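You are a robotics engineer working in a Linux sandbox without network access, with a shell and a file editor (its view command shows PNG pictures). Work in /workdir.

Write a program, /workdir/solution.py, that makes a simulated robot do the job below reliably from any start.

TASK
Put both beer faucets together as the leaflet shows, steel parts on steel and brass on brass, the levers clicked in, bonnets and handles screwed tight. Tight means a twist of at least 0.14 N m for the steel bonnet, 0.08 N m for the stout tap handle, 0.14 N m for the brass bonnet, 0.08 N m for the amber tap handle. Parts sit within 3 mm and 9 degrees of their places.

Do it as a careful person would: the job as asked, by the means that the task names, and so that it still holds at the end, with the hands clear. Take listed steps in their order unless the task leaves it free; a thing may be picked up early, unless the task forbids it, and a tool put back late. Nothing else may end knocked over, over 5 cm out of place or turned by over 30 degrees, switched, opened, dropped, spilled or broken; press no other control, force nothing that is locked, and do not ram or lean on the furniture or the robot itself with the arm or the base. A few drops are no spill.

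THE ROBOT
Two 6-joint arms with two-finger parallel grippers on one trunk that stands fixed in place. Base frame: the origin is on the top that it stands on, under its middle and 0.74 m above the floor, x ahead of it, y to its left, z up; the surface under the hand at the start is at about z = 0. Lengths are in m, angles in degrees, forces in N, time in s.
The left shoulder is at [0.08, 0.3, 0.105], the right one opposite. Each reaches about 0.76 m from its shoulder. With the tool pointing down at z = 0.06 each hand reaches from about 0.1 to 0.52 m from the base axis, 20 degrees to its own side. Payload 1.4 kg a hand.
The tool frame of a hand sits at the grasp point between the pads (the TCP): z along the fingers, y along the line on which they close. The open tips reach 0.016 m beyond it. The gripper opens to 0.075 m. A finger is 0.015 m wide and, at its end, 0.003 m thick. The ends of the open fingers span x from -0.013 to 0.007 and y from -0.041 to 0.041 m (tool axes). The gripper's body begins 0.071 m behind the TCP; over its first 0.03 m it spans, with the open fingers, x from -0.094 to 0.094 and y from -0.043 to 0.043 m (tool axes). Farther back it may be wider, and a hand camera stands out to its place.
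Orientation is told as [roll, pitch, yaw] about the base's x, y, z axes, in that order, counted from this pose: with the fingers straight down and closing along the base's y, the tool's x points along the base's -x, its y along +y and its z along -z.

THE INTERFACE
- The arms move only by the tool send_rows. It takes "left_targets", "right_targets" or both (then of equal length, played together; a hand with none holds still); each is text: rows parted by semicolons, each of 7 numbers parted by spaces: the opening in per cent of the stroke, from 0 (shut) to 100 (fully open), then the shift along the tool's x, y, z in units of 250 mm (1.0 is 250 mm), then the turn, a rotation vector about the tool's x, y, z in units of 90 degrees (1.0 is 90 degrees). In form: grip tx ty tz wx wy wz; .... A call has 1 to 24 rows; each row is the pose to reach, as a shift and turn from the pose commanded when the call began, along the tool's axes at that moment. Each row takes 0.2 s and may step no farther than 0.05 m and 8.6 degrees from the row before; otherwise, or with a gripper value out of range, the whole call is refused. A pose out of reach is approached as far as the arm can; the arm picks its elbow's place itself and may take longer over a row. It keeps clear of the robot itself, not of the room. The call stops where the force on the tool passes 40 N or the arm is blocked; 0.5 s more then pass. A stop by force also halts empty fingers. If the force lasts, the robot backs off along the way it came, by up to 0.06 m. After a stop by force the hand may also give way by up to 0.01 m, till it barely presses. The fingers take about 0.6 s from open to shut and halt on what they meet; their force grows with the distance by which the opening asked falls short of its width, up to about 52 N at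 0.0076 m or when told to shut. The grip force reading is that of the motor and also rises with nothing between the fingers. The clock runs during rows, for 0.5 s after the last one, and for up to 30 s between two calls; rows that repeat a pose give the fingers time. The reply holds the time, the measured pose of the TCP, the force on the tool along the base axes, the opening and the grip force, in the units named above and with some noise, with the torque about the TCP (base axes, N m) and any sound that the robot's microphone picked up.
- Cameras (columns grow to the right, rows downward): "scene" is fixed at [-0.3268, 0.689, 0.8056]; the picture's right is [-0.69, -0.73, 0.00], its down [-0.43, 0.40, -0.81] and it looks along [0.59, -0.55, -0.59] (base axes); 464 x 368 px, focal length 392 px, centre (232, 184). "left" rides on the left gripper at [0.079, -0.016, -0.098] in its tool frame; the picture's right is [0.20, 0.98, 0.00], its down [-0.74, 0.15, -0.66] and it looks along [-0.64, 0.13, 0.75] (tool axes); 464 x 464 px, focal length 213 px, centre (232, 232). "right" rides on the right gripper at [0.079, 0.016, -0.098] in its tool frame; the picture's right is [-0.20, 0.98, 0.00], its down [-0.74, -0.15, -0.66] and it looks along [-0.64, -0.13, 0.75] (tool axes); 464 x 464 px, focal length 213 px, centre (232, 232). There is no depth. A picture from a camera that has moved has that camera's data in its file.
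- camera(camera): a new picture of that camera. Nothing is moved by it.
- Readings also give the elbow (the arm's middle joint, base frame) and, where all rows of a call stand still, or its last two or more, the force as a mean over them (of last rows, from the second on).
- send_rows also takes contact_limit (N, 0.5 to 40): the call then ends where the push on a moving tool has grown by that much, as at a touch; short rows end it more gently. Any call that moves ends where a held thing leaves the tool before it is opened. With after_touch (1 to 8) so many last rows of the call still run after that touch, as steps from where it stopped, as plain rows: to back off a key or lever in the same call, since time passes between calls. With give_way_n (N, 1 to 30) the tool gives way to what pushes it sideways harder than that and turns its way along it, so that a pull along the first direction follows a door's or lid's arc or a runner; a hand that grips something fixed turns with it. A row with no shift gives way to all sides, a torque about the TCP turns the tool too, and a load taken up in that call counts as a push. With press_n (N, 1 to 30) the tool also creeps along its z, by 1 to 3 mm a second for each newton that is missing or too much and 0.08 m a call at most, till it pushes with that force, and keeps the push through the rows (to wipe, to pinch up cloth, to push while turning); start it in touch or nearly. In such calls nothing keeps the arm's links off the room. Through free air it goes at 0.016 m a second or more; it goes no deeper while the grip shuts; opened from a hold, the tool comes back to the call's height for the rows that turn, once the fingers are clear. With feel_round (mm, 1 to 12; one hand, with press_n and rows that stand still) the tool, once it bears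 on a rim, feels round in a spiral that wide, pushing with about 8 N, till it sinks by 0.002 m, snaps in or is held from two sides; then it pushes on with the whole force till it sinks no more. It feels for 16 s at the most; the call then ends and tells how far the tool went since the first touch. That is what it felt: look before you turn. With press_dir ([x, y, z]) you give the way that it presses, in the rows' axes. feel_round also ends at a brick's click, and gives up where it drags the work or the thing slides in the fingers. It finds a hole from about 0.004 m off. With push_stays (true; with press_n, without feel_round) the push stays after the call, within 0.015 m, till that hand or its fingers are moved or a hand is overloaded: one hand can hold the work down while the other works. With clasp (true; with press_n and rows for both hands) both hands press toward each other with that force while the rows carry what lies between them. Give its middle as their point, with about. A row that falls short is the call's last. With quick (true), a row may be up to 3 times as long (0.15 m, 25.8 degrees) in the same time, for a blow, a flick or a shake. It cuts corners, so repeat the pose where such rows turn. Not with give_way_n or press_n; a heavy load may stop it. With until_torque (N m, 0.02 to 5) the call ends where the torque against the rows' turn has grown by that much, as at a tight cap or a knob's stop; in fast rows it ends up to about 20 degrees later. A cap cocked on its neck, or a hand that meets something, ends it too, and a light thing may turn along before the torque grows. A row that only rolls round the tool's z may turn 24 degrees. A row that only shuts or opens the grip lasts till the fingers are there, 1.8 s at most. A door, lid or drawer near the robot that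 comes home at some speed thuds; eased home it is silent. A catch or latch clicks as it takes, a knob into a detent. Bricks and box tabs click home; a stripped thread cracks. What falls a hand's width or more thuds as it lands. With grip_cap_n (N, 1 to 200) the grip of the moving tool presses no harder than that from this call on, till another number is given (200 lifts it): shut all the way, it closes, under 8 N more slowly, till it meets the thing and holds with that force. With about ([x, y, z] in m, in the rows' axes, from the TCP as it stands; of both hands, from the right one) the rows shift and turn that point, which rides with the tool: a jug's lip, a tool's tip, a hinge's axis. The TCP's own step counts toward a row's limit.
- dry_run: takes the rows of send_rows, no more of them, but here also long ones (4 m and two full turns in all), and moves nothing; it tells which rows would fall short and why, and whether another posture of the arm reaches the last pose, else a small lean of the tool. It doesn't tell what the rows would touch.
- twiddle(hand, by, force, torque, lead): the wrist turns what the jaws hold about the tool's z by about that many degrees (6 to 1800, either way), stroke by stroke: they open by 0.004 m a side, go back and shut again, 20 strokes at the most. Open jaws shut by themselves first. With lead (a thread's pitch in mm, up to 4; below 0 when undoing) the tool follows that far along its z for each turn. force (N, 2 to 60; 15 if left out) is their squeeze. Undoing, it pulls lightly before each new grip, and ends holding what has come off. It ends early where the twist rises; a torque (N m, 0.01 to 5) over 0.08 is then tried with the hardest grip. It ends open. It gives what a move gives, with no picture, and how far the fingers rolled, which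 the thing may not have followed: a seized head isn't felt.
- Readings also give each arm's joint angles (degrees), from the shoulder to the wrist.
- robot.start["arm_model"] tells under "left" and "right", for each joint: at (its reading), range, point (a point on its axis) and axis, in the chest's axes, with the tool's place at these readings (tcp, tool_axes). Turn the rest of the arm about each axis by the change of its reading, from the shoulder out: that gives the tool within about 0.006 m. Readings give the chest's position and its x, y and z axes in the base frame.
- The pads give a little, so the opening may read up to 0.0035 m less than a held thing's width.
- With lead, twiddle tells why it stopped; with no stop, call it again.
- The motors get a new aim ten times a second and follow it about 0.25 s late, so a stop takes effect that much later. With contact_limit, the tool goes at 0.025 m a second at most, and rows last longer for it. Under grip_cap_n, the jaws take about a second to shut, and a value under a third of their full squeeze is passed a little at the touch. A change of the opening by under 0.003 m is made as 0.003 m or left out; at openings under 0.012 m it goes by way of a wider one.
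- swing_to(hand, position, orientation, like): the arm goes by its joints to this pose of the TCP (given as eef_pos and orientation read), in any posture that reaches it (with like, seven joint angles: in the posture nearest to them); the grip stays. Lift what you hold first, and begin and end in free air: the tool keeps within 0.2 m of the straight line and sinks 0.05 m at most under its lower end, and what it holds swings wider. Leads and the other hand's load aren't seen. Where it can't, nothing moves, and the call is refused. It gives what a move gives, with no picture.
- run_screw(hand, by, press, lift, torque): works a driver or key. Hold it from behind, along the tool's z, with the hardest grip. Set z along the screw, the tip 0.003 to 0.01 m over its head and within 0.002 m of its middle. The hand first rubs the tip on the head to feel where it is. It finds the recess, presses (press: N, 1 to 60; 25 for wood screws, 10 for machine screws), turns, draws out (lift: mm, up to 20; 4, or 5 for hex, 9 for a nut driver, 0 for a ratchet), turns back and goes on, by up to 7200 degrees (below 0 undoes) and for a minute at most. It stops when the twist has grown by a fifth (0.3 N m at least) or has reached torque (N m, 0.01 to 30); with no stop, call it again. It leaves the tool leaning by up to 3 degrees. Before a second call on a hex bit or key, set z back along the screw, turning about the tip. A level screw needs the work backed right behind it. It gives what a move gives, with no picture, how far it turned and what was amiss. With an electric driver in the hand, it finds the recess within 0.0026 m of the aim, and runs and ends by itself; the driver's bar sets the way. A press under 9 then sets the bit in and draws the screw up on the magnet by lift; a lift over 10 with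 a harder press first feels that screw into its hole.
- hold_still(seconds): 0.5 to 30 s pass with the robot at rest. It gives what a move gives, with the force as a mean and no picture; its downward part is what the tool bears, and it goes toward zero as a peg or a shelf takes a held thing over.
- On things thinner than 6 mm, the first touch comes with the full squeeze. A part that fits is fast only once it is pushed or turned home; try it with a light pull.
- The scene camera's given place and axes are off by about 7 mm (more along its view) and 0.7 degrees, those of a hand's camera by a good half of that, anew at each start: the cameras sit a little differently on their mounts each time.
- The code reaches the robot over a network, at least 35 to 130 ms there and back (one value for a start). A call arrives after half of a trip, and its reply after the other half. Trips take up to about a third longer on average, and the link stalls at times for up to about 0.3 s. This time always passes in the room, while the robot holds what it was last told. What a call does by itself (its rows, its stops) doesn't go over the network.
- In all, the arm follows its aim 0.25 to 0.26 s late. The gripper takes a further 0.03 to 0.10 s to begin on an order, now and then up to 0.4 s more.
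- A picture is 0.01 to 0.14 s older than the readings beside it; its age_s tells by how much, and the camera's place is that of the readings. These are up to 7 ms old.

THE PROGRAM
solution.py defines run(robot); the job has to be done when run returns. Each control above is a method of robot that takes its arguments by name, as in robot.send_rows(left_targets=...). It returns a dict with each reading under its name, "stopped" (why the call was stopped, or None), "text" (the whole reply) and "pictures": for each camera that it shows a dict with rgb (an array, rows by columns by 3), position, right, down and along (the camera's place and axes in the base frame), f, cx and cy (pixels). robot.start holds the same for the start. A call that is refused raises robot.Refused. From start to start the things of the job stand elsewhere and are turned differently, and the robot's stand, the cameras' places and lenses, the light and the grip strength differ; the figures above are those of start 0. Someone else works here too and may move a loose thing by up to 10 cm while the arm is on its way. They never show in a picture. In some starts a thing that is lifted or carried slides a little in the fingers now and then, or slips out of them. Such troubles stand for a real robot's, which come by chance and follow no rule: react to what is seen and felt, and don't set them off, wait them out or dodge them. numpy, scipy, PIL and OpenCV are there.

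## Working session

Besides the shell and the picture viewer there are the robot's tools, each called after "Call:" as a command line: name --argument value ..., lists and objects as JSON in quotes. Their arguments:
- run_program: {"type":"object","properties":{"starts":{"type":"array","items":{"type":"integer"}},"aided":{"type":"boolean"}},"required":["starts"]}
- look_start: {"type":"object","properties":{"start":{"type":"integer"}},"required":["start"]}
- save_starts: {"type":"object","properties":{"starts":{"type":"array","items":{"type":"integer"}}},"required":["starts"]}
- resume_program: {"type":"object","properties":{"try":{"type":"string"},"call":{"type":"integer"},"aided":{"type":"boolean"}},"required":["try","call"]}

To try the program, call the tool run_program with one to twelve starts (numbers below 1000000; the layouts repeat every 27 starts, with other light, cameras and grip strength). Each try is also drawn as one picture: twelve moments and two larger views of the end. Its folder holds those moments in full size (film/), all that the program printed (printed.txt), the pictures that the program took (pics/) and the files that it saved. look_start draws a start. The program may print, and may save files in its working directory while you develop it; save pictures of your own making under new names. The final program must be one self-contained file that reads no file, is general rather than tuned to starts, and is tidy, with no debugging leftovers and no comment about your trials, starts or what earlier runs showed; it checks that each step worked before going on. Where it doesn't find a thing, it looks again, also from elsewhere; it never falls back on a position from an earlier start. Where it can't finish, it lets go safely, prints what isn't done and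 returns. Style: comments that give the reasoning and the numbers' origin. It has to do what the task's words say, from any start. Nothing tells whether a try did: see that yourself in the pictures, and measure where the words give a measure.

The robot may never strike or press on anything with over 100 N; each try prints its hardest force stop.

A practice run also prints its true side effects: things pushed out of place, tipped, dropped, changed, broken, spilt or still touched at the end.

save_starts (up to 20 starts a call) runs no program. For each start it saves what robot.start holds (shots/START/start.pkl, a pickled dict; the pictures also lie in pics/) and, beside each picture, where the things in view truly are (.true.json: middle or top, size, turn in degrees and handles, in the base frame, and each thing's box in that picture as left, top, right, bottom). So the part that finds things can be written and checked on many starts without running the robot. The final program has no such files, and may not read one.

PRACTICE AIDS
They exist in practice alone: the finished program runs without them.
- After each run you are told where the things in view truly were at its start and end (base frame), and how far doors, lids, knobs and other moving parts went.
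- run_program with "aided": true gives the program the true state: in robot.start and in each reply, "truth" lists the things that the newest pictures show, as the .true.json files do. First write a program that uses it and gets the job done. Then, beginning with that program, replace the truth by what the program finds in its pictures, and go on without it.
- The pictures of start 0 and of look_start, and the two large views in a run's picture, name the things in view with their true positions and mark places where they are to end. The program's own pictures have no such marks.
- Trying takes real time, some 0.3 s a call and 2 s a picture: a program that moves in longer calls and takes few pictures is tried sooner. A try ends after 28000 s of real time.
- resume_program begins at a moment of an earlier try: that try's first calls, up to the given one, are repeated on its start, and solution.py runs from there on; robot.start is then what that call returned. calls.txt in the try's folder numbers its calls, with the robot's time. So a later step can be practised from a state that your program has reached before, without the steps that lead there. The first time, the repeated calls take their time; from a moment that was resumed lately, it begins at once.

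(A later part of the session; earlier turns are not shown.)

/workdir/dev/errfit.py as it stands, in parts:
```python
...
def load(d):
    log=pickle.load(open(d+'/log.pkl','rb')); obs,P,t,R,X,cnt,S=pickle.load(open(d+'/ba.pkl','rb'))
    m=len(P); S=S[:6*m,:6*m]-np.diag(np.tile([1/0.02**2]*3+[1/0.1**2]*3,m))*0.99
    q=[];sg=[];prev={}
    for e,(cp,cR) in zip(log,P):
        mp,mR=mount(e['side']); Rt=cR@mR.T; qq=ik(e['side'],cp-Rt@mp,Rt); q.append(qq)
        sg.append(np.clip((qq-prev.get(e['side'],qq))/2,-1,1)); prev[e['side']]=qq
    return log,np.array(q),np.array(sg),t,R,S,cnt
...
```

```bash
cd /workdir; cat src/a_kin.py src/b_edges.py
```

```text
import copy

import cv2
import numpy as np
from scipy.optimize import least_squares
from scipy.spatial.transform import Rotation

MM, DEG = 1e-3, np.pi / 180
UP = np.array([0.0, 0.0, 1.0])


# ======================================================================================
# Geometry
# ======================================================================================

def unit(v):
    return v / np.linalg.norm(v, axis=-1, keepdims=True)


def turn(axis, angle):
    """Rotation matrices about the x (0), y (1) or z (2) axis; angle may be an array."""
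    cos, sin = np.cos(angle), np.sin(angle)
    i, j = (axis + 1) % 3, (axis + 2) % 3
    m = np.zeros(np.shape(angle) + (3, 3))
    m[..., axis, axis] = 1
    m[..., i, i] = m[..., j, j] = cos
    m[..., j, i], m[..., i, j] = sin, -sin
    return m


def from_rotvec(v):
    return Rotation.from_rotvec(v).as_matrix()


def to_rotvec(m):
    return Rotation.from_matrix(m).as_rotvec()


def heading(angle):
    """Level unit vectors at these angles from the base's x."""
    return np.stack([np.cos(angle), np.sin(angle), np.zeros(np.shape(angle))], -1)


def azimuth(v):
    return np.arctan2(v[..., 1], v[..., 0])


def wrap(angle):
    return (angle + np.pi) % (2 * np.pi) - np.pi


def level_distance(a, b):
    return np.linalg.norm((np.asarray(a) - b)[..., :2], axis=-1)


FINGERS_DOWN = np.diag([-1.0, 1.0, -1.0])


def tool_axes(facing, lean, bank=0.0):
    """Tool axes with the fingers leaning from straight down toward the azimuth `facing`.

    The hand camera trails behind; the jaws close along a level line unless banked.
    """
    return turn(2, facing) @ turn(0, bank) @ turn(1, -np.asarray(lean)) @ FINGERS_DOWN


# ======================================================================================
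# Arm kinematics. Lengths and ranges are those of robot.start["arm_model"]; `side` is +1
# for the left arm and -1 for its mirror image, the right one.
# ======================================================================================

UPPER_ARM, FOREARM, ELBOW_BEND, WRIST = 0.264, 0.2522, 13.76 * DEG, 0.074
TCP_FROM_WRIST = np.array([0.044, 0.0, 0.1662])
JOINT_MIN = np.array([-148, -88, 2, -88, 2, -118]) * DEG
JOINT_MAX = np.array([173, 118, 175, 88, 178, 118]) * DEG


def arm_foot(side):
    return np.array([0.06, 0.3 * side, 0.105])


def chain(side, q):
    """Joint places (shoulder, elbow, wrist pitch, wrist yaw), TCP and tool axes for q."""
    yaw = turn(2, -side * q[..., 0])
    shoulder = arm_foot(side) + 0.02 * yaw[..., 0]
    elbow = shoulder + UPPER_ARM * (yaw @ turn(1, q[..., 1]))[..., 2]
    pitch = elbow + FOREARM * (yaw @ turn(1, q[..., 1] + q[..., 2] - ELBOW_BEND))[..., 2]
    link = yaw @ turn(1, q[..., 1] + q[..., 2] + q[..., 3])
    wrist = pitch + WRIST * link[..., 2]
    axes = link @ turn(0, -side * (q[..., 4] - np.pi / 2)) @ turn(2, -side * q[..., 5])
    return (shoulder, elbow, pitch, wrist), wrist + axes @ TCP_FROM_WRIST, axes


def forward(side, q):
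    return chain(side, np.asarray(q))[1:]


def inverse(side, tcp, axes):
    """Joint angles for tool poses (elbow up); NaN where the arm is too short."""
    wrist = tcp - axes @ TCP_FROM_WRIST - arm_foot(side)
    yaw = azimuth(wrist)
    local = turn(2, -yaw) @ axes
    sway = np.arcsin(np.clip(-local[..., 1, 2], -1, 1))
    pitch = np.arctan2(local[..., 0, 2], local[..., 2, 2]) % (2 * np.pi)
    rest = turn(0, -sway) @ turn(1, -pitch) @ local
    roll = np.arctan2(rest[..., 1, 0], rest[..., 0, 0])
    out = np.hypot(wrist[..., 0], wrist[..., 1]) - 0.02 - WRIST * np.sin(pitch)
    up = wrist[..., 2] - WRIST * np.cos(pitch)
    cos = (out**2 + up**2 - UPPER_ARM**2 - FOREARM**2) / (2 * UPPER_ARM * FOREARM)
    bend = np.arccos(np.where(abs(cos) <= 1, cos, np.nan))
    shoulder = np.arctan2(out, up) - np.arctan2(FOREARM * np.sin(bend),
                                                UPPER_ARM + FOREARM * np.cos(bend))
    elbow = bend + ELBOW_BEND
    return np.stack([-side * yaw, shoulder, elbow, pitch - shoulder - elbow,
                     np.pi / 2 - side * sway, -side * roll], -1)


def joint_room(q):
    """How far the nearest joint is from its end; negative where q can't be reached."""
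    return np.nan_to_num(np.minimum(q - JOINT_MIN, JOINT_MAX - q).min(-1), nan=-1.0)


# The links give under their own weight beyond the motors' encoders. Link masses (kg) are
# rough; the give per N m of each joint is scaled to them by camera measurement.
LINK_MASS = (1.4, 1.0, 0.45, 0.9)
JOINT_GIVE = np.array([0.0, 0.05, 0.11, 0.5, 1.0, 0.0]) * DEG


def sag(side, q):
    """Angles by which gravity turns the links beyond their motors."""
    joints, _, axes = chain(side, q)
    yaw = turn(2, -side * q[..., 0])
    sway_axis = -side * (yaw @ turn(1, q[..., 1] + q[..., 2] + q[..., 3]))[..., 0]
    masses = [(a + b) / 2 for a, b in zip(joints, joints[1:])] + [joints[3] + 0.06 * axes[..., 2]]
    torque = np.zeros(q.shape)
    for j, axis in enumerate([yaw[..., 1]] * 3 + [sway_axis]):
        moment = sum(kg * (at - joints[j]) for kg, at in zip(LINK_MASS[j:], masses[j:]))
        torque[..., j + 1] = 9.81 * (moment[..., 0] * axis[..., 1] - moment[..., 1] * axis[..., 0])
    return JOINT_GIVE * torque


def camera_mount(side, error=np.zeros(6)):
    """A hand camera's place and axes (right, down, along) in the tool frame.

    `error` is its shift and turn from the nominal mount that the interface states.
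    """
    along = unit(np.array([-0.643, 0.1332 * side, 0.7541]))
    right = unit(np.array([along[1], -along[0], 0.0]))
    axes = np.stack([right, np.cross(along, right), along], 1)
    return np.array([0.0786, -0.0163 * side, -0.098]) + error[:3], from_rotvec(error[3:]) @ axes


# ======================================================================================
# Pictures and edge fitting
# ======================================================================================

class View:
    """A picture, with the place and axes (right, down, along) of its camera."""

    def __init__(self, picture):
        self.rgb = np.asarray(picture["rgb"], np.float32)
        self.f = picture["f"]
        # cx and cy count from the picture's corner, array indices from a pixel's middle.
        self.centre = np.array([picture["cx"], picture["cy"]]) - 0.5
        self.place = np.array(picture["position"], float)
        told = np.stack([picture["right"], picture["down"], picture["along"]], 1)
        self.axes = Rotation.from_matrix(told).as_matrix()
        self.blocked = np.zeros(self.rgb.shape[:2], np.uint8)

    def pixels(self, points, pose=None):
        place, axes = pose or (self.place, self.axes)
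        local = (points - place) @ axes
        return self.centre + self.f * local[..., :2] / np.maximum(local[..., 2:], 1e-4)

    def rays(self, pixels):
        flat = (np.asarray(pixels, float) - self.centre) / self.f
        return unit(np.concatenate([flat, np.ones(flat.shape[:-1] + (1,))], -1) @ self.axes.T)

    def on_level(self, pixels, z):
        rays = self.rays(pixels)
        return self.place + rays * (z - self.place[2]) / np.minimum(rays[..., 2:], -1e-3)

    def shows(self, pixels, border=3):
        """Whether these pixels lie in the picture and off the camera's own gripper."""
        size = np.array(self.rgb.shape[1::-1])
        inside = ((pixels >= border) & (pixels <= size - 1 - border)).all(-1)
        index = np.clip(np.nan_to_num(pixels), 0, size - 1).round().astype(int)
        return inside & (self.blocked[index[..., 1], index[..., 0]] == 0)


def sample(image, pixels):
    """Interpolated values of an image at an array of pixels."""
    flat = np.clip(pixels.reshape(-1, 2), -9, 9999).astype(np.float32)
    width = 4096  # cv2.remap takes only maps with sides under 32767
    grid = np.resize(flat, (len(flat) // width + 1, min(width, len(flat)), 2))
    values = cv2.remap(image, grid, None, cv2.INTER_LINEAR, borderMode=cv2.BORDER_REPLICATE)
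    return values.reshape((-1,) + image.shape[2:])[:len(flat)].reshape(
        pixels.shape[:-1] + image.shape[2:])


def find_edges(image, pixels, normals, reach, polarity):
    """Offset (px) and height of the best colour step along each normal within `reach`.

    Polarity +1 asks for a step to brighter along the normal, -1 to darker, 0 for either.
    """
    steps = np.arange(-reach - 1.25, reach + 1.3, 0.5)
    tangents = normals[:, ::-1] * [1, -1]
    line = pixels[:, None] + steps[:, None] * normals[:, None]
    profile = sum(sample(image, line + k * tangents[:, None]) for k in (-1, 0, 1)) / 3
    rise = profile[:, 3:] - profile[:, :-3]
    offsets = (steps[3:] + steps[:-3]) / 2
    height = np.linalg.norm(rise, axis=-1)
    height *= polarity[:, None] * rise.sum(-1) >= 0
    peak = (height[:, 1:-1] >= height[:, :-2]) & (height[:, 1:-1] >= height[:, 2:])
    # A step of 60 levels is a sure edge: beyond that only nearness counts.
    merit = peak * np.tanh(height[:, 1:-1] / 60) * np.exp(-(offsets[1:-1] / reach)**2)
    best = merit.argmax(1)
    rows = np.arange(len(pixels))
    low, top, high = (height[rows, best + k] for k in range(3))
    between = np.clip(0.5 * (low - high) / np.minimum(low - 2 * top + high, -1e-6), -0.5, 0.5)
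    return offsets[best + 1] + 0.5 * between, top * peak[rows, best]


class Edges:
    """Points on a model's edges, with the edges' directions and the way out of the body."""

    def __init__(self, points, tangents, outward, polarity=0):
        self.points = np.asarray(points, float)
        self.tangents = np.broadcast_to(tangents, self.points.shape)
        self.outward = np.broadcast_to(outward, self.points.shape)
        self.polarity = np.broadcast_to(polarity, len(self.points))

    def __getitem__(self, keep):
        return Edges(self.points[keep], self.tangents[keep], self.outward[keep],
                     self.polarity[keep])

    @staticmethod
    def join(parts):
        return Edges(*(np.concatenate([getattr(part, name) for part in parts])
                       for name in ("points", "tangents", "outward", "polarity")))

    @staticmethod
    def line(a, b, outward, polarity=0, spacing=4 * MM):
        a, b = np.asarray(a, float), np.asarray(b, float)
        count = max(1, round(np.linalg.norm(b - a) / spacing))
        share = (np.arange(count)[:, None] + 0.5) / count
        return Edges(a + share * (b - a), unit(b - a), outward, polarity)

    def moved(self, place, axes):
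        return Edges(self.points @ axes.T + place, self.tangents @ axes.T,
                     self.outward @ axes.T, self.polarity)

    def in_picture(self, view, pose=None):
        """Pixels of the points, and the edges' outward normals in the picture."""
        pixels = view.pixels(self.points, pose)
        along = unit(view.pixels(self.points + 1e-4 * self.tangents, pose) - pixels + 1e-12)
        normals = along[:, ::-1] * [1, -1]
        out = view.pixels(self.points + 1e-4 * self.outward, pose) - pixels
        return pixels, normals * np.where((normals * out).sum(1) < 0, -1, 1)[:, None]


class Fit:
    """Result of fit_edges: parameters, what the pictures tell of them, and how well it fits."""

    def __init__(self, x, information, share, count):
        self.x, self.information, self.share, self.count = x, information, share, count


EDGE_NOISE = 0.6  # px; twice the scatter of single points, as neighbours err alike
EDGE_FLOOR = 14.0  # colour levels; steps below that drown in the cameras' grain


def fit_edges(model, spread, reaches, start=None):
    """Fits parameters so that a model's edges lie on those in one or more pictures.

    model(x) gives a list of (view, camera pose or None, Edges, function of x that gives the
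    pixels of those same edge points). Parameters have zero mean and the given spread.
    """
    spread = np.asarray(spread, float)
    x = np.zeros(len(spread)) if start is None else np.array(start, float)
    information, share, count = np.zeros((len(x), len(x))), 0.0, 0
    for reach in reaches:
        slopes, gaps, heights = [], [], []
        for view, pose, edges, pixels_at in model(x):
            pixels, normals = edges.in_picture(view, pose)
            seen = view.shows(pixels)
            if seen.sum() < 3:
                continue
            pixels, normals = pixels[seen], normals[seen]
            gap, height = find_edges(view.rgb, pixels, normals, reach, edges.polarity[seen])
            height *= view.shows(pixels + gap[:, None] * normals)
            slopes.append(np.stack([((pixels_at(x + 1e-6 * e)[seen] - pixels) * normals).sum(1)
                                    for e in np.eye(len(x))], 1) / 1e-6)
            gaps.append(gap)
            heights.append(height)
        if not gaps:
            break
        slope, gap, height = np.concatenate(slopes), np.concatenate(gaps), np.concatenate(heights)
        trust = np.clip(height / EDGE_FLOOR - 0.5, 0, 1) / EDGE_NOISE**2
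        step = np.zeros(len(x))
        for scale in np.geomspace(reach, max(0.7, reach / 5), 5):
            weight = trust / (1 + ((gap - slope @ step) / scale)**2)**2
            information = slope.T @ (slope * weight[:, None])
            step = np.linalg.solve(information + np.diag(spread**-2),
                                   slope.T @ (weight * gap) - x * spread**-2)
        x = x + step
        good = (abs(gap - slope @ step) < 0.8) & (height > EDGE_FLOOR)
        share, count = good.mean(), good.sum()
    return Fit(x, information, share, count)
```

```bash
cd /workdir; cat src/c_models.py src/d_arm.py
```

```text
def corners(low, high):
    return np.array([[x, y, z] for x in (low[0], high[0]) for y in (low[1], high[1])
                     for z in (low[2], high[2])])


def ray_hits_box(eye, points, low, high):
    """Whether the box lies between the eye and each point."""
    way = points - eye
    way = np.where(abs(way) < 1e-9, 1e-9, way)
    a, b = (np.asarray(low) - eye) / way, (np.asarray(high) - eye) / way
    enter, leave = np.minimum(a, b).max(-1), np.maximum(a, b).min(-1)
    return (enter < leave) & (enter < 1) & (leave > 0)


# ======================================================================================
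# The gripper as its own camera sees it. Finger points are (x, distance out from the pad,
# z) in the tool frame, triangulated from pictures at several openings.
# ======================================================================================

FINGER_BACK = [((5.67, 3.25, 12.08), (5.64, 6.89, -8.13), (0, 1, 0), 8),
               ((5.82, 8.43, -14.56), (5.91, 22.1, -47.37), (0, 1, 0), 14),
               ((5.57, 0.6, 14.7), (5.57, 1.8, 14.7), (0, 0, 1), 1)]
FINGER_PAD = [((-9.0, -0.2, 10.57), (-34.54, 1.15, -17.33), (-1, -1, 0), 12),
              ((3.5, 0.15, 15.05), (-6.5, 0.06, 14.44), (0, -1, 1), 3)]
FINGER_PIECES = [
    np.array([(x, y, z) for x, z, thick in [(6, 15, 3), (-7, 15, 3), (6, -11, 7.5), (-29, -11, 7.5)]
              for y in (-0.3, thick)]) * MM,
    np.array([(x, y, z) for x, z, thick in [(6, -11, 7.5), (-29, -11, 7.5), (7, -54, 26),
                                            (8, -70, 26), (-60, -33, 10), (-94, -50, 14),
                                            (-94, -70, 26)] for y in (0.5, thick)]) * MM]
GRIPPER_BODY = corners((-0.094, -0.052, -0.16), (0.004, 0.052, -0.066))


def on_finger(points, finger, opening):
    return np.asarray(points) * [1, finger, 1] + [0, finger * opening / 2, 0]


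def finger_edges(opening):
    """The outlines of open fingers, dark against whatever lies behind them."""
    parts = []
    for finger in (-1, 1):
        for a, b, outward, count in FINGER_BACK + FINGER_PAD:
            a, b = on_finger(np.array([a, b]) * MM, finger, opening)
            parts.append(Edges.line(a, b, np.array(outward) * [1, finger, 1], 1,
                                    np.linalg.norm(b - a) / count))
    return Edges.join(parts)


def gripper_mask(view, mount, opening, margin=3):
    mask = np.zeros(view.rgb.shape[:2], np.uint8)
    pieces = [on_finger(piece, finger, opening) for piece in FINGER_PIECES for finger in (-1, 1)]
    for piece in pieces + [GRIPPER_BODY]:
        outline = cv2.convexHull((16 * view.pixels(piece, mount)).astype(np.int32))
        cv2.fillConvexPoly(mask, outline, 1, shift=4)
    return cv2.dilate(mask, cv2.getStructuringElement(cv2.MORPH_ELLIPSE, (2 * margin + 1,) * 2))


# ======================================================================================
# The faucet stand, in its own frame: origin under the middle of its plate, x from the
# spouts to the back, y toward the steel faucet. Measured from calibrated pictures.
# ======================================================================================

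PLATE = np.array([(-96.6, -134.5, 1.9), (96.6, 134.5, 4.4)]) * MM
TRAY = np.array([(-86.9, -104.5, 4.4), (8.3, 104.5, 12.5)]) * MM
TOWER = np.array([(14.6, -107.2, 4.4), (80.8, 107.2, 118.5)]) * MM
LABEL_MIDDLE, LABEL_HALF = np.array([48.0, 59.6, 121.3]) * MM, np.array([10.45, 32.55]) * MM
NECK_RIM = np.array([-41.6, 60.0, 129.6]) * MM
FAUCET_BOXES = np.array([[(-84, -14, 78), (15, 14, 108)], [(-88, -9, 45), (-68, 9, 90)],
                         [(-4, -19, 74), (15, 19, 112)]]) * MM


def stand_edges(eye):
    """The edges of the stand that show clearly from a point in its frame."""
    parts = []
    for (low, high), polarity, far_too in ((PLATE, 0, True), (TRAY, 1, True), (TOWER, 1, False)):
        for axis in (0, 1):
            for sign, wall in ((-1, low), (1, high)):
                # A slab's outline is its foot on the near side and its top on the far side.
                near = sign * (eye[axis] - wall[axis]) > 0
                a, b = low + 8 * MM, high - 8 * MM
                a[axis] = b[axis] = wall[axis]
                a[2] = b[2] = low[2] if near else high[2]
                if near or far_too:
                    parts.append(Edges.line(a, b, sign * np.eye(3)[axis], polarity, 7 * MM))
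    faces = [(axis, sign) for axis in (0, 1) for sign in (-1, 1)] + [(2, 1)]
    for n, (i, sign_i) in enumerate(faces):
        for j, sign_j in faces[n + 1:]:
            at_i, at_j = TOWER[int(sign_i > 0), i], TOWER[int(sign_j > 0), j]
            facing = np.array([sign_i * (eye[i] - at_i), sign_j * (eye[j] - at_j)])
            if i != j and facing.prod() < 0 and abs(facing).min() > 0.01:
                a, b = TOWER[0] + 8 * MM, TOWER[1] - 8 * MM
                a[i], a[j] = b[i], b[j] = at_i, at_j
                parts.append(Edges.line(a, b, sign_i * np.eye(3)[i] + sign_j * np.eye(3)[j], 1,
                                        7 * MM))
    for side in (-1, 1) if eye[2] > 0.15 else ():
        for across, along in (np.eye(3)[:2], np.eye(3)[1::-1]):
            for sign in (-1, 1):
                middle = LABEL_MIDDLE * [1, side, 1] + sign * across * (LABEL_HALF @ across[:2])
                reach = along * (LABEL_HALF @ along[:2] - 2 * MM)
                parts.append(Edges.line(middle - reach, middle + reach, sign * across, -1))
    edges = Edges.join(parts)
    hidden = ray_hits_box(eye, edges.points, TOWER[0] + 3 * MM, TOWER[1] - 3 * MM)
    neck = np.array([(-56, -15, 100), (-27, 15, 132)]) * MM
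    for side in (-1, 1):
        for low, high in [*FAUCET_BOXES, neck] + np.array([0, side * NECK_RIM[1], 0]):
            hidden |= ray_hits_box(eye, edges.points, low, high)
    return edges[~hidden]


# ======================================================================================
# Obstacles
# ======================================================================================

class Solid:
    """A box (3 half sizes) or a cylinder about its z (radius, half length), maybe padded."""

    def __init__(self, middle, half, axes=np.eye(3), pad=0.0):
        self.middle, self.half = np.asarray(middle, float), np.asarray(half, float)
        self.axes, self.pad = axes, pad

    @staticmethod
    def box(low, high):
        return Solid((np.asarray(low) + high) / 2, (np.asarray(high) - low) / 2)

    @staticmethod
    def rod(a, b, radius):
        a, b = np.asarray(a, float), np.asarray(b, float)
        return Solid((a + b) / 2, (radius, np.linalg.norm(b - a) / 2), axes_about(b - a))

    def moved(self, place, axes):
        return Solid(axes @ self.middle + place, self.half, axes @ self.axes, self.pad)

    def distance(self, points):
        local = abs((points - self.middle) @ self.axes)
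        if len(self.half) == 2:
            local = np.stack([np.hypot(local[..., 0], local[..., 1]), local[..., 2]], -1)
        beyond = local - self.half
        return (np.sqrt((np.maximum(beyond, 0)**2).sum(-1)) + np.minimum(beyond.max(-1), 0)
                - self.pad)


def axes_about(direction):
    """Some right-handed axes whose z is the given direction."""
    z = unit(np.asarray(direction, float))
    x = unit(np.cross(UP if abs(z[2]) < 0.9 else [0.0, 1.0, 0.0], z))
    return np.stack([x, np.cross(z, x), z], 1)


def stand_solids():
    solids = [Solid.box(PLATE[0] * [1, 1, 0], PLATE[1] + [0, 0, 3 * MM]), Solid.box(*TRAY),
              Solid.box(TOWER[0], TOWER[1] + [0, 0, 3 * MM])]
    for side in (-1, 1):
        solids += [Solid.box(*box) for box in FAUCET_BOXES + [0, side * NECK_RIM[1], 0]]
        rim = NECK_RIM * [1, side, 1]
        solids.append(Solid.rod(rim - 0.03 * UP, rim, 12 * MM))
    return solids


# The robot's own fixed parts: the mast between the arms, and each arm's foot and plate.
MAST = [Solid.rod((0, 0, 0), (0, 0, 0.075), 0.05), Solid.rod((0, 0, 0.05), (-0.1, 0, 0.65), 0.035)]
FEET = [Solid.rod(arm_foot(side) * [1, 1, 0], arm_foot(side) + 0.03 * UP, 0.055)
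        for side in (-1, 1)]


def hand_balls(side, opening):
    """Balls (x, y, z, radius in the tool frame) that cover the gripper and its camera."""
    finger = [(x, 1.5, 13.3, 1.7) for x in (4.3, 0.8, -2.7, -6)]
    finger += [(x, 2, 8, 2.2) for x in (3.8, -4, -10.5)] + [(x, 2.5, 1, 3) for x in (3, -6, -16)]
    finger += [(x, 3.5, -9, 4) for x in (2, -11, -24)] + [(x, 6, -22, 6.5) for x in (0, -18, -38)]
    finger += [(x, 9, -37, 10) for x in (-3, -28, -55)]
    finger += [(x, 13, -57, 14) for x in (-6, -32, -58, -82)]
    finger = np.array(finger) * MM
    balls = [np.c_[on_finger(finger[:, :3], sign, opening), finger[:, 3]] for sign in (-1, 1)]
    body = [(x, y, -84, 20) for x in (-10, -44, -78) for y in (-34, 0, 34)]
    body += [(-44, 0, z, 36) for z in (-115, -145)]
    body += [(87, -18 * side, -107, 24), (55, -12 * side, -128, 15), (20, -6 * side, -146, 15)]
    return np.concatenate(balls + [np.array(body) * MM])


def link_balls(side, q):
    """Places and radii of balls that cover the arm's links up to the wrist."""
    (shoulder, elbow, pitch, wrist), _, _ = chain(side, q)
    places = [shoulder + share * (elbow - shoulder) for share in (0.3, 0.5, 0.7, 1.0)]
    places += [elbow + share * (pitch - elbow) for share in (0.25, 0.5, 0.75, 1.0)] + [wrist]
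    return np.stack(places, -2), np.array([45, 45, 45, 60, 70, 55, 45, 48, 52]) * MM


# ======================================================================================
# One arm: its calibrated model, its moves and its camera
# ======================================================================================

STROKE = 0.075
ROW_SHIFT, ROW_TURN = 0.04, 8 * DEG  # a little under the interface's limits for one row

# What self-calibration estimates for each arm, and how large each error may be: the
# camera's mount (shift, turn), the joints' zeros, the foot (shift, tilt), the links' give.
MOUNT, ZEROS, FOOT_SHIFT, FOOT_TILT, GIVE = (slice(0, 6), slice(6, 12), slice(12, 15),
                                             slice(15, 17), slice(17, 23))
ERROR_SPREAD = np.r_[[4 * MM] * 3, [0.4 * DEG] * 3, [2 * DEG] * 6, [1.5 * MM] * 3,
                     [0.35 * DEG] * 2, [0.15] * 6]
# Half the play in each gear: a link trails its motor by this much. What then remains
# unexplained in a single pose is JOINT_NOISE.
PLAY = np.array([0.125, 0.03, 0.02, 0.02, 0.045, 0.025]) * DEG
JOINT_NOISE = np.array([0.05, 0.03, 0.03, 0.035, 0.035, 0.03]) * DEG
# Friction holds a motor this far short of its aim.
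FRICTION = np.array([0.25, 0.42, 0.42, 0.36, 0.38, 0.25]) * DEG
# A swing that dies away leaves each joint in the middle of its friction band.
DITHER = np.array([1.2, -1.0, 0.85, -0.7, 0.6, -0.5, 0.4, -0.3, 0.2, 0.0]) * DEG


class Trouble(Exception):
    """A step went wrong; the caller may try again another way."""


def true_pose(side, motors, errors, trail=0.0):
    """Where the tool truly is at these motor angles."""
    q = motors + errors[ZEROS] + sag(side, motors) * (1 + errors[GIVE]) + trail
    tcp, axes = forward(side, q)
    tilt, foot = from_rotvec(np.r_[errors[FOOT_TILT], 0]), arm_foot(side) * [1, 1, 0]
    return (tcp - foot) @ tilt.T + foot + errors[FOOT_SHIFT], tilt @ axes


def true_camera(side, motors, errors, trail=0.0):
    tcp, axes = true_pose(side, motors, errors, trail)
    place, turned = camera_mount(side, errors[MOUNT])
    return tcp + axes @ place, axes @ turned


class Arm:
    def __init__(self, robot, side):
        self.robot, self.side = robot, side
        self.name = "left" if side > 0 else "right"
        self.errors = np.zeros(len(ERROR_SPREAD))
        self.trail = np.zeros(6)
        self.motors = None
        self.read(robot.start)
        self.aim = self.motors.copy()
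        self.opening = STROKE
        self.load = np.zeros((0, 4))  # balls that cover a held thing, in the tool frame

    def read(self, reply):
        told = Rotation.from_euler("xyz", reply[self.name + "_orientation"], degrees=True)
        motors = inverse(self.side, np.array(reply[self.name + "_eef_pos"], float),
                         told.as_matrix() @ FINGERS_DOWN)
        if not np.isfinite(motors).all():
            motors = np.delete(reply[self.name + "_joint angles"], 2) * DEG
        if self.motors is not None:
            self.trail = np.clip(self.trail - (motors - self.motors), -PLAY, PLAY)
        self.motors, self.reply = motors, reply
        self.width = reply[self.name + "_grip_width"]
        self.force = np.array(reply[self.name + "_wrist_force"], float)

    def pose(self):
        return true_pose(self.side, self.motors, self.errors, self.trail)

    def motors_for(self, tcp, axes):
        """Motor angles that truly bring the tool to these poses; NaN where out of reach."""
        tilt = from_rotvec(np.r_[self.errors[FOOT_TILT], 0])
        foot = arm_foot(self.side) * [1, 1, 0]
        q = inverse(self.side, (tcp - foot - self.errors[FOOT_SHIFT]) @ tilt + foot, tilt.T @ axes)
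        q = q - self.errors[ZEROS]
        return q - sag(self.side, q - sag(self.side, q)) * (1 + self.errors[GIVE])

    def play(self, aims, opening=None, **options):
        """Sends motor aims as rows, one each. Gives the reason for a stop, or None."""
        aims = np.atleast_2d(aims)
        if opening is not None:
            self.opening = opening
        for first in range(0, len(aims), 24):
            batch = aims[first:first + 24]
            origin, origin_axes = forward(self.side, self.aim)
            tcps, axes = forward(self.side, batch)
            rows = np.c_[np.full(len(batch), 100 * np.clip(self.opening / STROKE, 0, 1)),
                         (tcps - origin) @ origin_axes / 0.25,
                         to_rotvec(origin_axes.T @ axes) / (np.pi / 2)]
            text = "; ".join(" ".join(f"{value:.6f}" for value in row) for row in rows)
            try:
                reply = self.robot.send_rows(**{self.name + "_targets": text}, **options)
            except self.robot.Refused as refusal:
                raise Trouble(f"a move was refused ({refusal})") from refusal
            for aim in batch:
                # Follow each motor through its friction to know on which side the play lies.
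                motors = np.clip(self.motors, aim - FRICTION, aim + FRICTION)
                self.trail = np.clip(self.trail - (motors - self.motors), -PLAY, PLAY)
                self.motors = motors
            self.read(reply)
            fell_short = next((key for key in reply if "out of reach" in key), None)
            if reply["stopped"] or fell_short:
                self.aim = self.motors.copy()
                return reply["stopped"] or fell_short
            self.aim = batch[-1].copy()
        return None

    def follow(self, path, opening=None, pace=1.0, rest=1, **options):
        """Moves through these motor angles, in rows no longer than `pace` times the limit."""
        aims, last = [], self.aim
        for goal in np.atleast_2d(path):
            tcps, axes = forward(self.side, np.linspace(last, goal, 21))
            turns = np.linalg.norm(to_rotvec(axes[:-1].transpose(0, 2, 1) @ axes[1:]), axis=1)
            shifts = np.linalg.norm(np.diff(tcps, axis=0), axis=1)
            count = int(np.ceil(20 * max(shifts.max() / ROW_SHIFT, turns.max() / ROW_TURN) / pace))
            aims += list(np.linspace(last, goal, max(count, 1) + 1)[1:])
            last = goal
        return self.play(aims + [last] * rest, opening, **options)

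    def look(self):
        """A new picture of the hand camera, posed by the calibrated model."""
        return self.posed(self.robot.camera(camera=self.name)["pictures"][self.name])

    def posed(self, picture):
        view = View(picture)
        view.side, view.motors, view.trail = self.side, self.motors.copy(), self.trail.copy()
        view.opening = self.width
        return self.repose(view)

    def repose(self, view):
        view.place, view.axes = true_camera(self.side, view.motors, self.errors, view.trail)
        view.blocked = gripper_mask(view, camera_mount(self.side, self.errors[MOUNT]), view.opening)
        return view


# ======================================================================================
# The room: what stands where, and paths that keep clear of it
# ======================================================================================

class Room:
    def __init__(self, arms):
        self.arms = arms
        self.solids = {"robot": MAST + FEET}
        self.random = np.random.default_rng(0)

    def distance(self, points, ignore=(), beyond=0.05):
        """Distance of points from the nearest solid; exact only up to `beyond`."""
        flat = points.reshape(-1, 3)
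        nearest = np.full(len(flat), beyond + 0.1)
        for name, solids in self.solids.items():
            for solid in solids if name not in ignore else ():
                extent = (abs(solid.axes) @ solid.half[[0, -2, -1]]) + solid.pad + beyond
                near = np.flatnonzero(abs(flat[:, 0] - solid.middle[0]) < extent[0])
                near = near[(abs(flat[near, 1:] - solid.middle[1:]) < extent[1:]).all(1)]
                nearest[near] = np.minimum(nearest[near], solid.distance(flat[near]))
        return nearest.reshape(points.shape[:-1])

    def balls(self, arm, motors, opening=None, load=None):
        hand = hand_balls(arm.side, max(arm.opening, arm.width) if opening is None else opening)
        hand = np.concatenate([hand, arm.load if load is None else load])
        tcp, axes = true_pose(arm.side, motors, arm.errors)
        links, radii = link_balls(arm.side, motors)
        places = tcp[..., None, :] + hand[:, :3] @ axes.swapaxes(-1, -2)
        return np.concatenate([links, places], -2), np.r_[radii, hand[:, 3]]

    def clearance(self, arm, motors, opening=None, load=None, ignore=(), alone=False):
        """The least gap between the arm, with what it holds, and all else, for each posture."""
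        motors = np.atleast_2d(motors)
        gaps = np.full(len(motors), -1.0)
        usable = joint_room(motors) > 0.7 * DEG
        if not usable.any():
            return gaps
        places, radii = self.balls(arm, motors[usable], opening, load)
        # The upper arm's balls (the first four) stand on the foot, and are obstacles themselves.
        gap = np.minimum(self.distance(places[:, 4:], ignore, 0.09), places[:, 4:, 2]) - radii[4:]
        own = np.linalg.norm(places[:, 7:, None] - places[:, None, :4], axis=-1)
        gap = np.minimum(gap.min(1), (own - radii[7:, None] - radii[:4]).min((1, 2)))
        other = self.arms[-arm.side]
        theirs, their_radii = self.balls(other, other.motors)
        if alone:
            theirs, their_radii = theirs[:1], their_radii[:1]
        squares = ((places**2).sum(-1)[..., None] + (theirs**2).sum(-1) - 2 * places @ theirs.T)
        apart = (np.sqrt(np.maximum(squares, 0)) - their_radii).min(-1) - radii
        # The robot keeps its arms apart by itself, and would cut a move short to do so.
        gaps[usable] = np.minimum(gap, apart.min(1) - 0.015)
        return gaps

    def route(self, arm, goal, margin=0.015):
        """Way points in motor angles from the arm's place to the goal (RRT-Connect)."""
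        ends = np.array([arm.aim, goal])
        # An end that lies close to something may be left no closer than it is.
        end_gaps = np.minimum(self.clearance(arm, ends), margin) - 1.5 * MM

        def free(a, b):
            steps = np.linspace(a, b, int(abs(b - a).max() / (1.5 * DEG)) + 2)
            away = abs(steps[:, None] - ends).max(-1)
            needed = np.minimum(end_gaps + 0.05 * np.maximum(away - 2 * DEG, 0), margin).min(1)
            return all((self.clearance(arm, steps[k::4]) >= needed[k::4]).all()
                       for k in (2, 0, 1, 3) if k < len(steps))

        if free(*ends):
            return [goal]
        trees = [([end], [None]) for end in ends]
        low = np.maximum(np.minimum(ends.min(0), [-20 * DEG] * 6) - 25 * DEG, JOINT_MIN)
        high = np.minimum(ends.max(0) + 25 * DEG, JOINT_MAX)
        low[2:5] = np.maximum(ends.min(0)[2:5] - 45 * DEG, JOINT_MIN[2:5])
        for attempt in range(1500):
            target = self.random.uniform(low, high)
            reached = []
            for nodes, parents in trees if attempt % 2 else trees[::-1]:
                nearest = int(np.linalg.norm(np.array(nodes) - target, axis=1).argmin())
                if not reached:
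                    way = target - nodes[nearest]
                    stride = self.random.uniform(5, 30) * DEG
                    target = nodes[nearest] + way * min(1, stride / abs(way).max())
                if not free(nodes[nearest], target):
                    break
                nodes.append(target)
                parents.append(nearest)
                reached.append(target)
            if len(reached) == 2:
                break
        else:
            raise Trouble("no free way for the arm")
        halves = []
        for nodes, parents in trees:
            at, half = len(nodes) - 1, []
            while at is not None:
                half.append(nodes[at])
                at = parents[at]
            halves.append(half)
        path, short = halves[0][::-1] + halves[1][1:], []
        while len(path) > 1:
            skip = next(k for k in range(len(path) - 1, 0, -1) if k == 1 or free(path[0], path[k]))
            path = path[skip:]
            short.append(path[0])
        return short

    def travel(self, arm, goal, opening=None, pace=1.0):
        if opening is not None:
            arm.opening = opening
        stop = arm.follow(self.route(arm, goal), pace=pace)
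        if stop:
            raise Trouble(f"the {arm.name} arm was stopped on its way: {stop}")

    def viewpoints(self, arm, target, distances, slants, count=4000, margin=0.02, spot=(232, 110)):
        """Free postures from which the hand camera has the target near a pixel clear of the jaws.

        Gives motor angles, camera places and the rays' slants from straight down.
        """
        facing = self.random.uniform(-np.pi, np.pi, count)
        slant = self.random.uniform(*slants, count)
        rays = heading(facing) * np.sin(slant)[:, None] - UP * np.cos(slant)[:, None]
        eyes = target - rays * self.random.uniform(*distances, (count, 1))
        place, turned = camera_mount(arm.side, arm.errors[MOUNT])
        in_tool = axes_about(turned @ [(spot[0] - 232) / 213, (spot[1] - 232) / 213, 1])
        spin = self.random.uniform(-np.pi, np.pi, count)
        axes = turn(2, facing) @ turn(1, np.pi - slant) @ turn(2, spin) @ in_tool.T
        motors = arm.motors_for(eyes - axes @ place, axes)
        keep = np.flatnonzero((joint_room(motors) > 4 * DEG) & (abs(motors[:, 4] - np.pi / 2) < 1.15))
        keep = keep[:300]
        keep = keep[self.clearance(arm, motors[keep]) > margin]
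        return motors[keep], eyes[keep], slant[keep]
```

```bash
cd /workdir; cat src/e_calib.py dev/t_cal.py dev/t1.py dev/mont.py dev/plot.py
```

```text
# ======================================================================================
# Self-calibration. The readings are off by degrees, the fits allow half a millimetre. So
# each hand camera measures its own mount on the fingers, and its arm's errors on the stand.
# ======================================================================================

STAND_GUESS = np.array([0.27, 0.0, 0.0])  # x, y, yaw: midway between the arms
STAND_SPREAD = np.array([0.1, 0.1, 20 * DEG])


def stand_frame(stand):
    return np.array([stand[0], stand[1], 0.0]), turn(2, stand[2])


def nudged(pose, twist, pivot):
    """A pose turned about the pivot by twist[3:] and shifted by twist[:3]."""
    turned = from_rotvec(twist[3:])
    return pivot + turned @ (pose[0] - pivot) + twist[:3], turned @ pose[1]


def twist_between(a, b, pivot):
    turned = b[1] @ a[1].T
    return np.r_[b[0] - pivot - turned @ (a[0] - pivot), to_rotvec(turned)]


def fit_mount(side, views, start=None):
    """The camera's mount error, from the open fingers' outlines in these pictures."""
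    edges = finger_edges(STROKE)
    views = [copy.copy(view) for view in views]
    for view in views:
        view.blocked = np.zeros_like(view.blocked)
    if start is None:
        steps = np.arange(-13, 13.1, 1.3) * MM
        shifts = np.stack(np.meshgrid(steps, steps, steps), -1).reshape(-1, 1, 3)
        merit = 0
        for view in views:
            normals = edges.in_picture(view, camera_mount(side))[1]
            pixels = view.pixels(edges.points - shifts, camera_mount(side))
            grey = view.rgb.mean(-1)
            step = sample(grey, pixels + 2 * normals) - sample(grey, pixels - 2 * normals)
            merit = merit + np.clip(step, -25, 25).sum(1)
        start = np.r_[shifts[merit.argmax(), 0], 0, 0, 0]

    def model(x):
        return [(view, camera_mount(side, x), edges,
                 lambda y, view=view: view.pixels(edges.points, camera_mount(side, y)))
                for view in views]

    return fit_edges(model, ERROR_SPREAD[MOUNT], [3, 2, 1.5], start)


def find_labels(view):
    """The stand's pose that puts its two white labels on bright patches framed by dark."""
    inner = np.array([(x, y, 0) for x in (-7, 7) for y in (-24, -8, 8, 24)]) * MM
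    outer = np.array([(x, y, 0) for x in (-19, 19) for y in (-24, -8, 8, 24)]
                     + [(0, -43, 0), (0, 43, 0)]) * MM
    xs, ys = np.arange(-0.1, 0.1, 3 * MM), np.arange(-0.13, 0.13, 4 * MM)
    places = np.stack(np.meshgrid(xs, ys, [0]), -1).reshape(-1, 1, 3) + STAND_GUESS * [1, 1, 0]
    grey = cv2.GaussianBlur(view.rgb.mean(-1), (0, 0), 1)
    best = (-np.inf, None)
    for yaw in np.arange(-24, 25, 3) * DEG:
        merit = np.inf
        for side in (-1, 1):
            bright, dark = (sample(grey, view.pixels(
                places + (points + LABEL_MIDDLE * [1, side, 1]) @ turn(2, yaw).T))
                for points in (inner, outer))
            merit = np.minimum(merit, bright.mean(1) - dark.mean(1) - dark.std(1) - bright.std(1))
        best = max(best, (merit.max(), (*places[merit.argmax(), 0, :2], yaw)))
    return np.array(best[1])


class Calibration:
    PIVOT = np.array([0.0, 0.0, 0.1])

    def __init__(self, arms):
        self.arms = arms
        self.stand = STAND_GUESS.copy()
        self.sightings = []
        self.mounts = {}

    def in_stand(self, pose, stand):
        place, axes = stand_frame(stand)
        return (pose[0] - place) @ axes, axes.T @ pose[1]

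    def joint_twists(self, view, errors):
        """How the camera moves in the stand's frame with each joint, as 6 columns."""
        poses = [self.in_stand(true_camera(view.side, view.motors + step, errors), self.stand)
                 for step in 1e-5 * np.eye(7, 6, -1)]
        return np.stack([twist_between(poses[0], pose, self.PIVOT) for pose in poses[1:]], 1) / 1e-5

    def sight(self, view, rough=False, reaches=(7, 5, 3, 2, 1.5)):
        """Fits the camera's pose to the stand's edges and keeps it if it fits well."""
        guess = self.in_stand((view.place, view.axes), find_labels(view) if rough else self.stand)

        def model(x):
            pose = nudged(guess, x, self.PIVOT)
            edges = stand_edges(pose[0])
            return [(view, pose, edges,
                     lambda y: view.pixels(edges.points, nudged(guess, y, self.PIVOT)))]

        spread = [8 * MM] * 3 + [3 * DEG] * 3 if rough else [4 * MM] * 3 + [1 * DEG] * 3
        fit = fit_edges(model, spread, (14, 10, 10) + reaches if rough else reaches)
        good = fit.share > 0.6 and fit.count > 60
        if good:
            self.sightings.append((view, nudged(guess, fit.x, self.PIVOT), fit.information))
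        return good

    def solve(self):
        """Finds the stand's pose and both arms' errors from all that was seen so far."""
        sides = (1, -1)
        weights = []
        for view, _, information in self.sightings:
            noise = self.joint_twists(view, self.arms[view.side].errors) * JOINT_NOISE
            variance = np.linalg.inv(information + np.eye(6)) + noise @ noise.T
            weights.append(np.linalg.cholesky(np.linalg.inv(variance)).T)
        spread = np.r_[STAND_SPREAD, ERROR_SPREAD, ERROR_SPREAD]
        prior = np.r_[STAND_GUESS, np.zeros(2 * len(ERROR_SPREAD))]

        def misfits(scaled):
            x = prior + scaled * spread
            errors = dict(zip(sides, x[3:].reshape(2, -1)))
            out = [scaled]
            for side in sides:
                mine = [k for k, seen in enumerate(self.sightings) if seen[0].side == side]
                if side in self.mounts:
                    mount, weight = self.mounts[side]
                    out.append(weight @ (errors[side][MOUNT] - mount))
                if mine:
                    views = [self.sightings[k][0] for k in mine]
                    cameras = true_camera(side, np.array([view.motors for view in views]),
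                                          errors[side], np.array([view.trail for view in views]))
                    for k, camera in zip(mine, zip(*cameras)):
                        out.append(weights[k] @ twist_between(
                            self.sightings[k][1], self.in_stand(camera, x[:3]), self.PIVOT))
            return np.concatenate(out)

        now = np.r_[self.stand, self.arms[1].errors, self.arms[-1].errors]
        found = least_squares(misfits, (now - prior) / spread, loss="soft_l1", f_scale=2,
                              max_nfev=12)
        x = prior + found.x * spread
        self.stand = x[:3]
        for side, errors in zip(sides, x[3:].reshape(2, -1)):
            self.arms[side].errors = errors
        return found

    def measure_mount(self, arm, views):
        known = self.mounts.get(arm.side)
        fit = fit_mount(arm.side, views, known and known[0])
        if fit.share < 0.5:
            return False
        # All pictures show the same outline, so more of them don't beat the model's own error.
        variance = np.linalg.inv(fit.information + np.diag(ERROR_SPREAD[MOUNT]**-2))
        variance += np.diag([0.1 * MM] * 3 + [0] * 3)**2
        self.mounts[arm.side] = fit.x, np.linalg.cholesky(np.linalg.inv(variance)).T
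        if known is None:
            arm.errors[MOUNT] = fit.x
        return True

def calibrate(job):
    arms,room,cal=job.arms,job.room,job.cal
    room.solids['stand']=[Solid.box((0.13,-0.21,0),(0.42,0.21,0.135))]
    room.solids['cards']=[Solid.box((0.45,-0.7,0),(0.8,0.7,0.3))]
    job.views=[]
    for arm in arms.values():
        views=[arm.posed(job.robot.start['pictures'][arm.name])]
        cal.measure_mount(arm,views)
        arm.follow([arm.motors_for(np.array([0.33,0.3*arm.side,0.15]),tool_axes(0,10*DEG))])
    for arm in arms.values():
        used=[]; views=[]; good=0
        while good<12 and len(used)<20:
            place,axes=stand_frame(cal.stand)
            if good==0:
                motors,eyes,sl=room.viewpoints(arm,np.array([0.3,0,0.1]),(0.28,0.33),(25*DEG,55*DEG),margin=0.03)
                k=np.argmin(abs(motors-arm.motors).max(1)+5*(eyes[:,2]<0.28))
            else:
                motors,eyes,sl=room.viewpoints(arm,place+0.07*UP,(0.17,0.30),(10*DEG,60*DEG))
                d=np.linalg.norm(motors[:,None]-np.array(used),axis=-1).min(1)
                k=np.argmax(np.minimum(d,(0.5 if good<3 else 9))-0.25*abs(motors-arm.motors).max(1))
            room.travel(arm,motors[k]); used.append(motors[k])
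            v=arm.look(); views.append(v)
            ok=cal.sight(v,rough=good==0,reaches=(10,7,5,3,2,1.5) if good<4 else (4,3,2,1.5))
            if ok:
                good+=1; f=cal.solve()
                room.solids['stand']=[s.moved(*stand_frame(cal.stand)) for s in stand_solids()]
            if len(views) in (3,): cal.measure_mount(arm,views)
        cal.measure_mount(arm,views); f=cal.solve(); job.views+=views
        print(arm.name,good,len(used),'cost %.0f/%d'%(2*f.cost,len(f.fun)-49))
        room.travel(arm,arm.motors_for(np.array([0.28,0.36*arm.side,0.2]),tool_axes(0.2*arm.side,30*DEG)))
    print('stand',cal.stand/[MM,MM,DEG])
    for arm in arms.values(): print((arm.errors/np.r_[[MM]*3,[DEG]*9,[MM]*3,[DEG]*2,[1]*6])[:17])
class Job: pass
def setup(robot):
    np.set_printoptions(precision=2,suppress=True,linewidth=200)
    job=Job(); job.robot=robot; job.arms={s:Arm(robot,s) for s in (1,-1)}; job.room=Room(job.arms); job.cal=Calibration(job.arms)
    return job
def run(robot):
    import pickle,time
    t=time.time(); job=setup(robot); calibrate(job); print(time.time()-t,time.process_time())
    pickle.dump(([(v.__dict__,p,i) for v,p,i in job.cal.sightings],[v.__dict__ for v in job.views],job.cal.stand,{s:a.errors for s,a in job.arms.items()},job.cal.mounts),open('cal.pkl','wb'))
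#!/usr/bin/env python3
# usage: mont.py out cols scale [r] files...
import sys,cv2,numpy as np,os
out,cols,sc=sys.argv[1],int(sys.argv[2]),float(sys.argv[3]); fs=sys.argv[4:]
rot=False;crop=None
while not fs[0].endswith('.png'):
    if fs[0]=='r': rot=True
    else: crop=[int(v) for v in fs[0].split(',')]
    fs=fs[1:]
ims=[]
for f in fs:
    im=cv2.imread(f)
    if crop: im=im[crop[1]:crop[3],crop[0]:crop[2]]
    if rot: im=im[::-1,::-1]
    im=cv2.resize(im,None,fx=sc,fy=sc,interpolation=cv2.INTER_CUBIC if sc>=1 else cv2.INTER_AREA)
    cv2.putText(im,os.path.basename(f)[:-4],(3,14),0,0.5,(0,255,255),1)
    ims.append(im)
h=max(i.shape[0] for i in ims); w=max(i.shape[1] for i in ims)
W=np.zeros((h*((len(ims)+cols-1)//cols),w*cols,3),np.uint8)
for k,i in enumerate(ims): W[h*(k//cols):h*(k//cols)+i.shape[0],w*(k%cols):w*(k%cols)+i.shape[1]]=i
cv2.imwrite(out,W)
import cv2,numpy as np
COL=[(0,0,220),(0,150,0),(220,0,0),(0,160,220),(200,0,200),(160,160,0),(0,0,0)]
def plot(ys,title='',w=400,h=240,xs=None,dots=True):
    im=np.full((h,w,3),255,np.uint8); ys=[np.asarray(y,float) for y in ys]
    xs=[np.arange(len(y)) for y in ys] if xs is None else [np.asarray(x,float) for x in xs]
    lo,hi=min(np.nanmin(y) for y in ys),max(np.nanmax(y) for y in ys); hi+=1e-9; a,b=min(x.min() for x in xs),max(x.max() for x in xs)+1e-9
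    if lo<0<hi: yy=int(h-15-(0-lo)/(hi-lo)*(h-35)); cv2.line(im,(0,yy),(w,yy),(200,200,200))
    for k,(x,y) in enumerate(zip(xs,ys)):
        p=np.c_[35+(x-a)/(b-a)*(w-45),h-15-(y-lo)/(hi-lo)*(h-35)]; p=p[np.isfinite(p).all(1)].astype(np.int32)
        if dots!='only': cv2.polylines(im,[p],False,COL[k%7],1,cv2.LINE_AA)
        if dots:
            for q in p: cv2.circle(im,tuple(map(int,q)),2,COL[k%7],-1)
    for t,p in[(title,(60,12)),('%.3g'%hi,(0,25)),('%.3g'%lo,(0,h-15)),('%.3g'%a,(35,h-2)),('%.3g'%b,(w-45,h-2))]: cv2.putText(im,t,p,0,0.4,(0,0,0))
    return im
def grid(ims,cols,path='/workdir/tmp/m.png'):
    h=max(i.shape[0] for i in ims); w=max(i.shape[1] for i in ims)
    W=np.zeros((h*((len(ims)+cols-1)//cols),w*cols,3),np.uint8)
    for k,i in enumerate(ims): W[h*(k//cols):h*(k//cols)+i.shape[0],w*(k%cols):w*(k%cols)+i.shape[1]]=i
    cv2.imwrite(path,W)
```

View /workdir/start0/pics/000_scene.png

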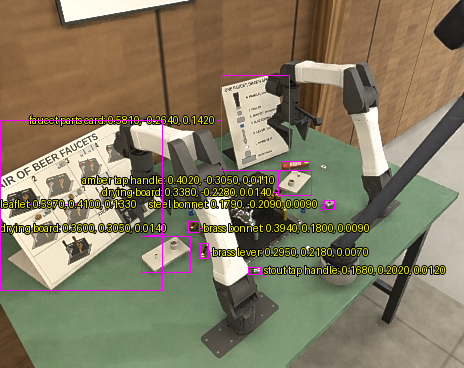

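```bash
cd /workdir; ls runs/009_start0 runs/009_start0/pics | head -50; python3 - <<'E'
import json,glob
d=json.load(open(sorted(glob.glob('shots/0/pics/*scene*.true.json'))[0]))
print(json.dumps(d)[:3500])
E
```

```text
runs/009_start0:
cal.pkl
calls.txt
film
film.png
pics
printed.txt
solution.py

runs/009_start0/pics:
000_left.json
000_left.png
000_right.json
000_right.png
000_scene.json
000_scene.png
004_left.json
004_left.png
007_left.json
007_left.png
009_left.json
009_left.png
013_left.json
013_left.png
015_left.json
015_left.png
020_left.json
020_left.png
022_left.json
022_left.png
026_left.json
026_left.png
030_left.json
030_left.png
033_left.json
033_left.png
035_left.json
035_left.png
038_left.json
038_left.png
040_left.json
040_left.png
044_right.json
044_right.png
046_right.json
046_right.png
049_right.json
049_right.png
053_right.json
053_right.png
{"time_s": 0.0, "things": [{"name": "bearing cup", "centre": [0.45, 0.145, 0.006], "size": [0.017, 0.017, 0.011], "yaw": -171.0, "tilt": 0, "foot_top_z": [0.0, 0.011]}, {"name": "lever seat", "centre": [0.326, -0.376, 0.005], "size": [0.017, 0.017, 0.009], "yaw": -149.0, "tilt": 0, "foot_top_z": [0.0, 0.009]}, {"name": "steel lever", "centre": [0.339, -0.099, 0.009], "size": [0.016, 0.016, 0.061], "yaw": -74.0, "tilt": 99, "foot_top_z": [-0.004, 0.022]}, {"name": "steel bonnet", "centre": [0.179, -0.209, 0.009], "size": [0.031, 0.031, 0.017], "yaw": 149.0, "tilt": 0, "foot_top_z": [0.0, 0.017], "box": [324, 200, 334, 209]}, {"name": "stout tap handle", "centre": [0.168, 0.202, 0.012], "size": [0.028, 0.028, 0.104], "yaw": -19.0, "tilt": 87, "foot_top_z": [-0.008, 0.031], "box": [248, 267, 260, 274]}, {"name": "brass lever", "centre": [0.295, 0.218, 0.007], "size": [0.016, 0.016, 0.061], "yaw": -65.0, "tilt": 94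, "foot_top_z": [-0.003, 0.017], "box": [200, 243, 208, 258]}, {"name": "brass bonnet", "centre": [0.394, 0.18, 0.009], "size": [0.031, 0.031, 0.017], "yaw": -73.0, "tilt": 0, "foot_top_z": [0.0, 0.017], "box": [188, 221, 199, 232]}, {"name": "amber tap handle", "centre": [0.402, -0.305, 0.011], "size": [0.028, 0.028, 0.104], "yaw": -30.0, "tilt": 88, "foot_top_z": [-0.01, 0.032], "box": [281, 161, 309, 170]}, {"name": "drying board", "centre": [0.36, 0.305, 0.014], "size": [0.12, 0.07, 0.027], "yaw": -90.0, "tilt": 0, "foot_top_z": [0.0, 0.027], "box": [141, 236, 190, 272]}, {"name": "drying board", "centre": [0.338, -0.228, 0.014], "size": [0.12, 0.07, 0.027], "yaw": -76.0, "tilt": 0, "foot_top_z": [0.0, 0.027], "box": [278, 170, 311, 195]}, {"name": "faucet parts card", "centre": [0.581, -0.264, 0.142], "size": [0.24, 0.15, 0.284], "yaw": -99.0, "tilt": 0, "foot_top_z": [0.0, 0.284], "box": [221, 75, 289, 170]}, {"name": "leaflet", "centre": [0.597, 0.41, 0.133], "size": [0.42, 0.193, 0.265], "yaw": -77.0, "tilt": 0, "foot_top_z": [0.0, 0.265], "box": [0, 120, 162, 290]}]}
```

```bash
cd /workdir; python3 dev/mont.py tmp/m.png 4 0.8 $(ls runs/009_start0/pics/*_left.png | sed -n '2,7p') $(ls runs/009_start0/pics/*_right.png | sed -n '2,7p')
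```

```text
(no output)
```

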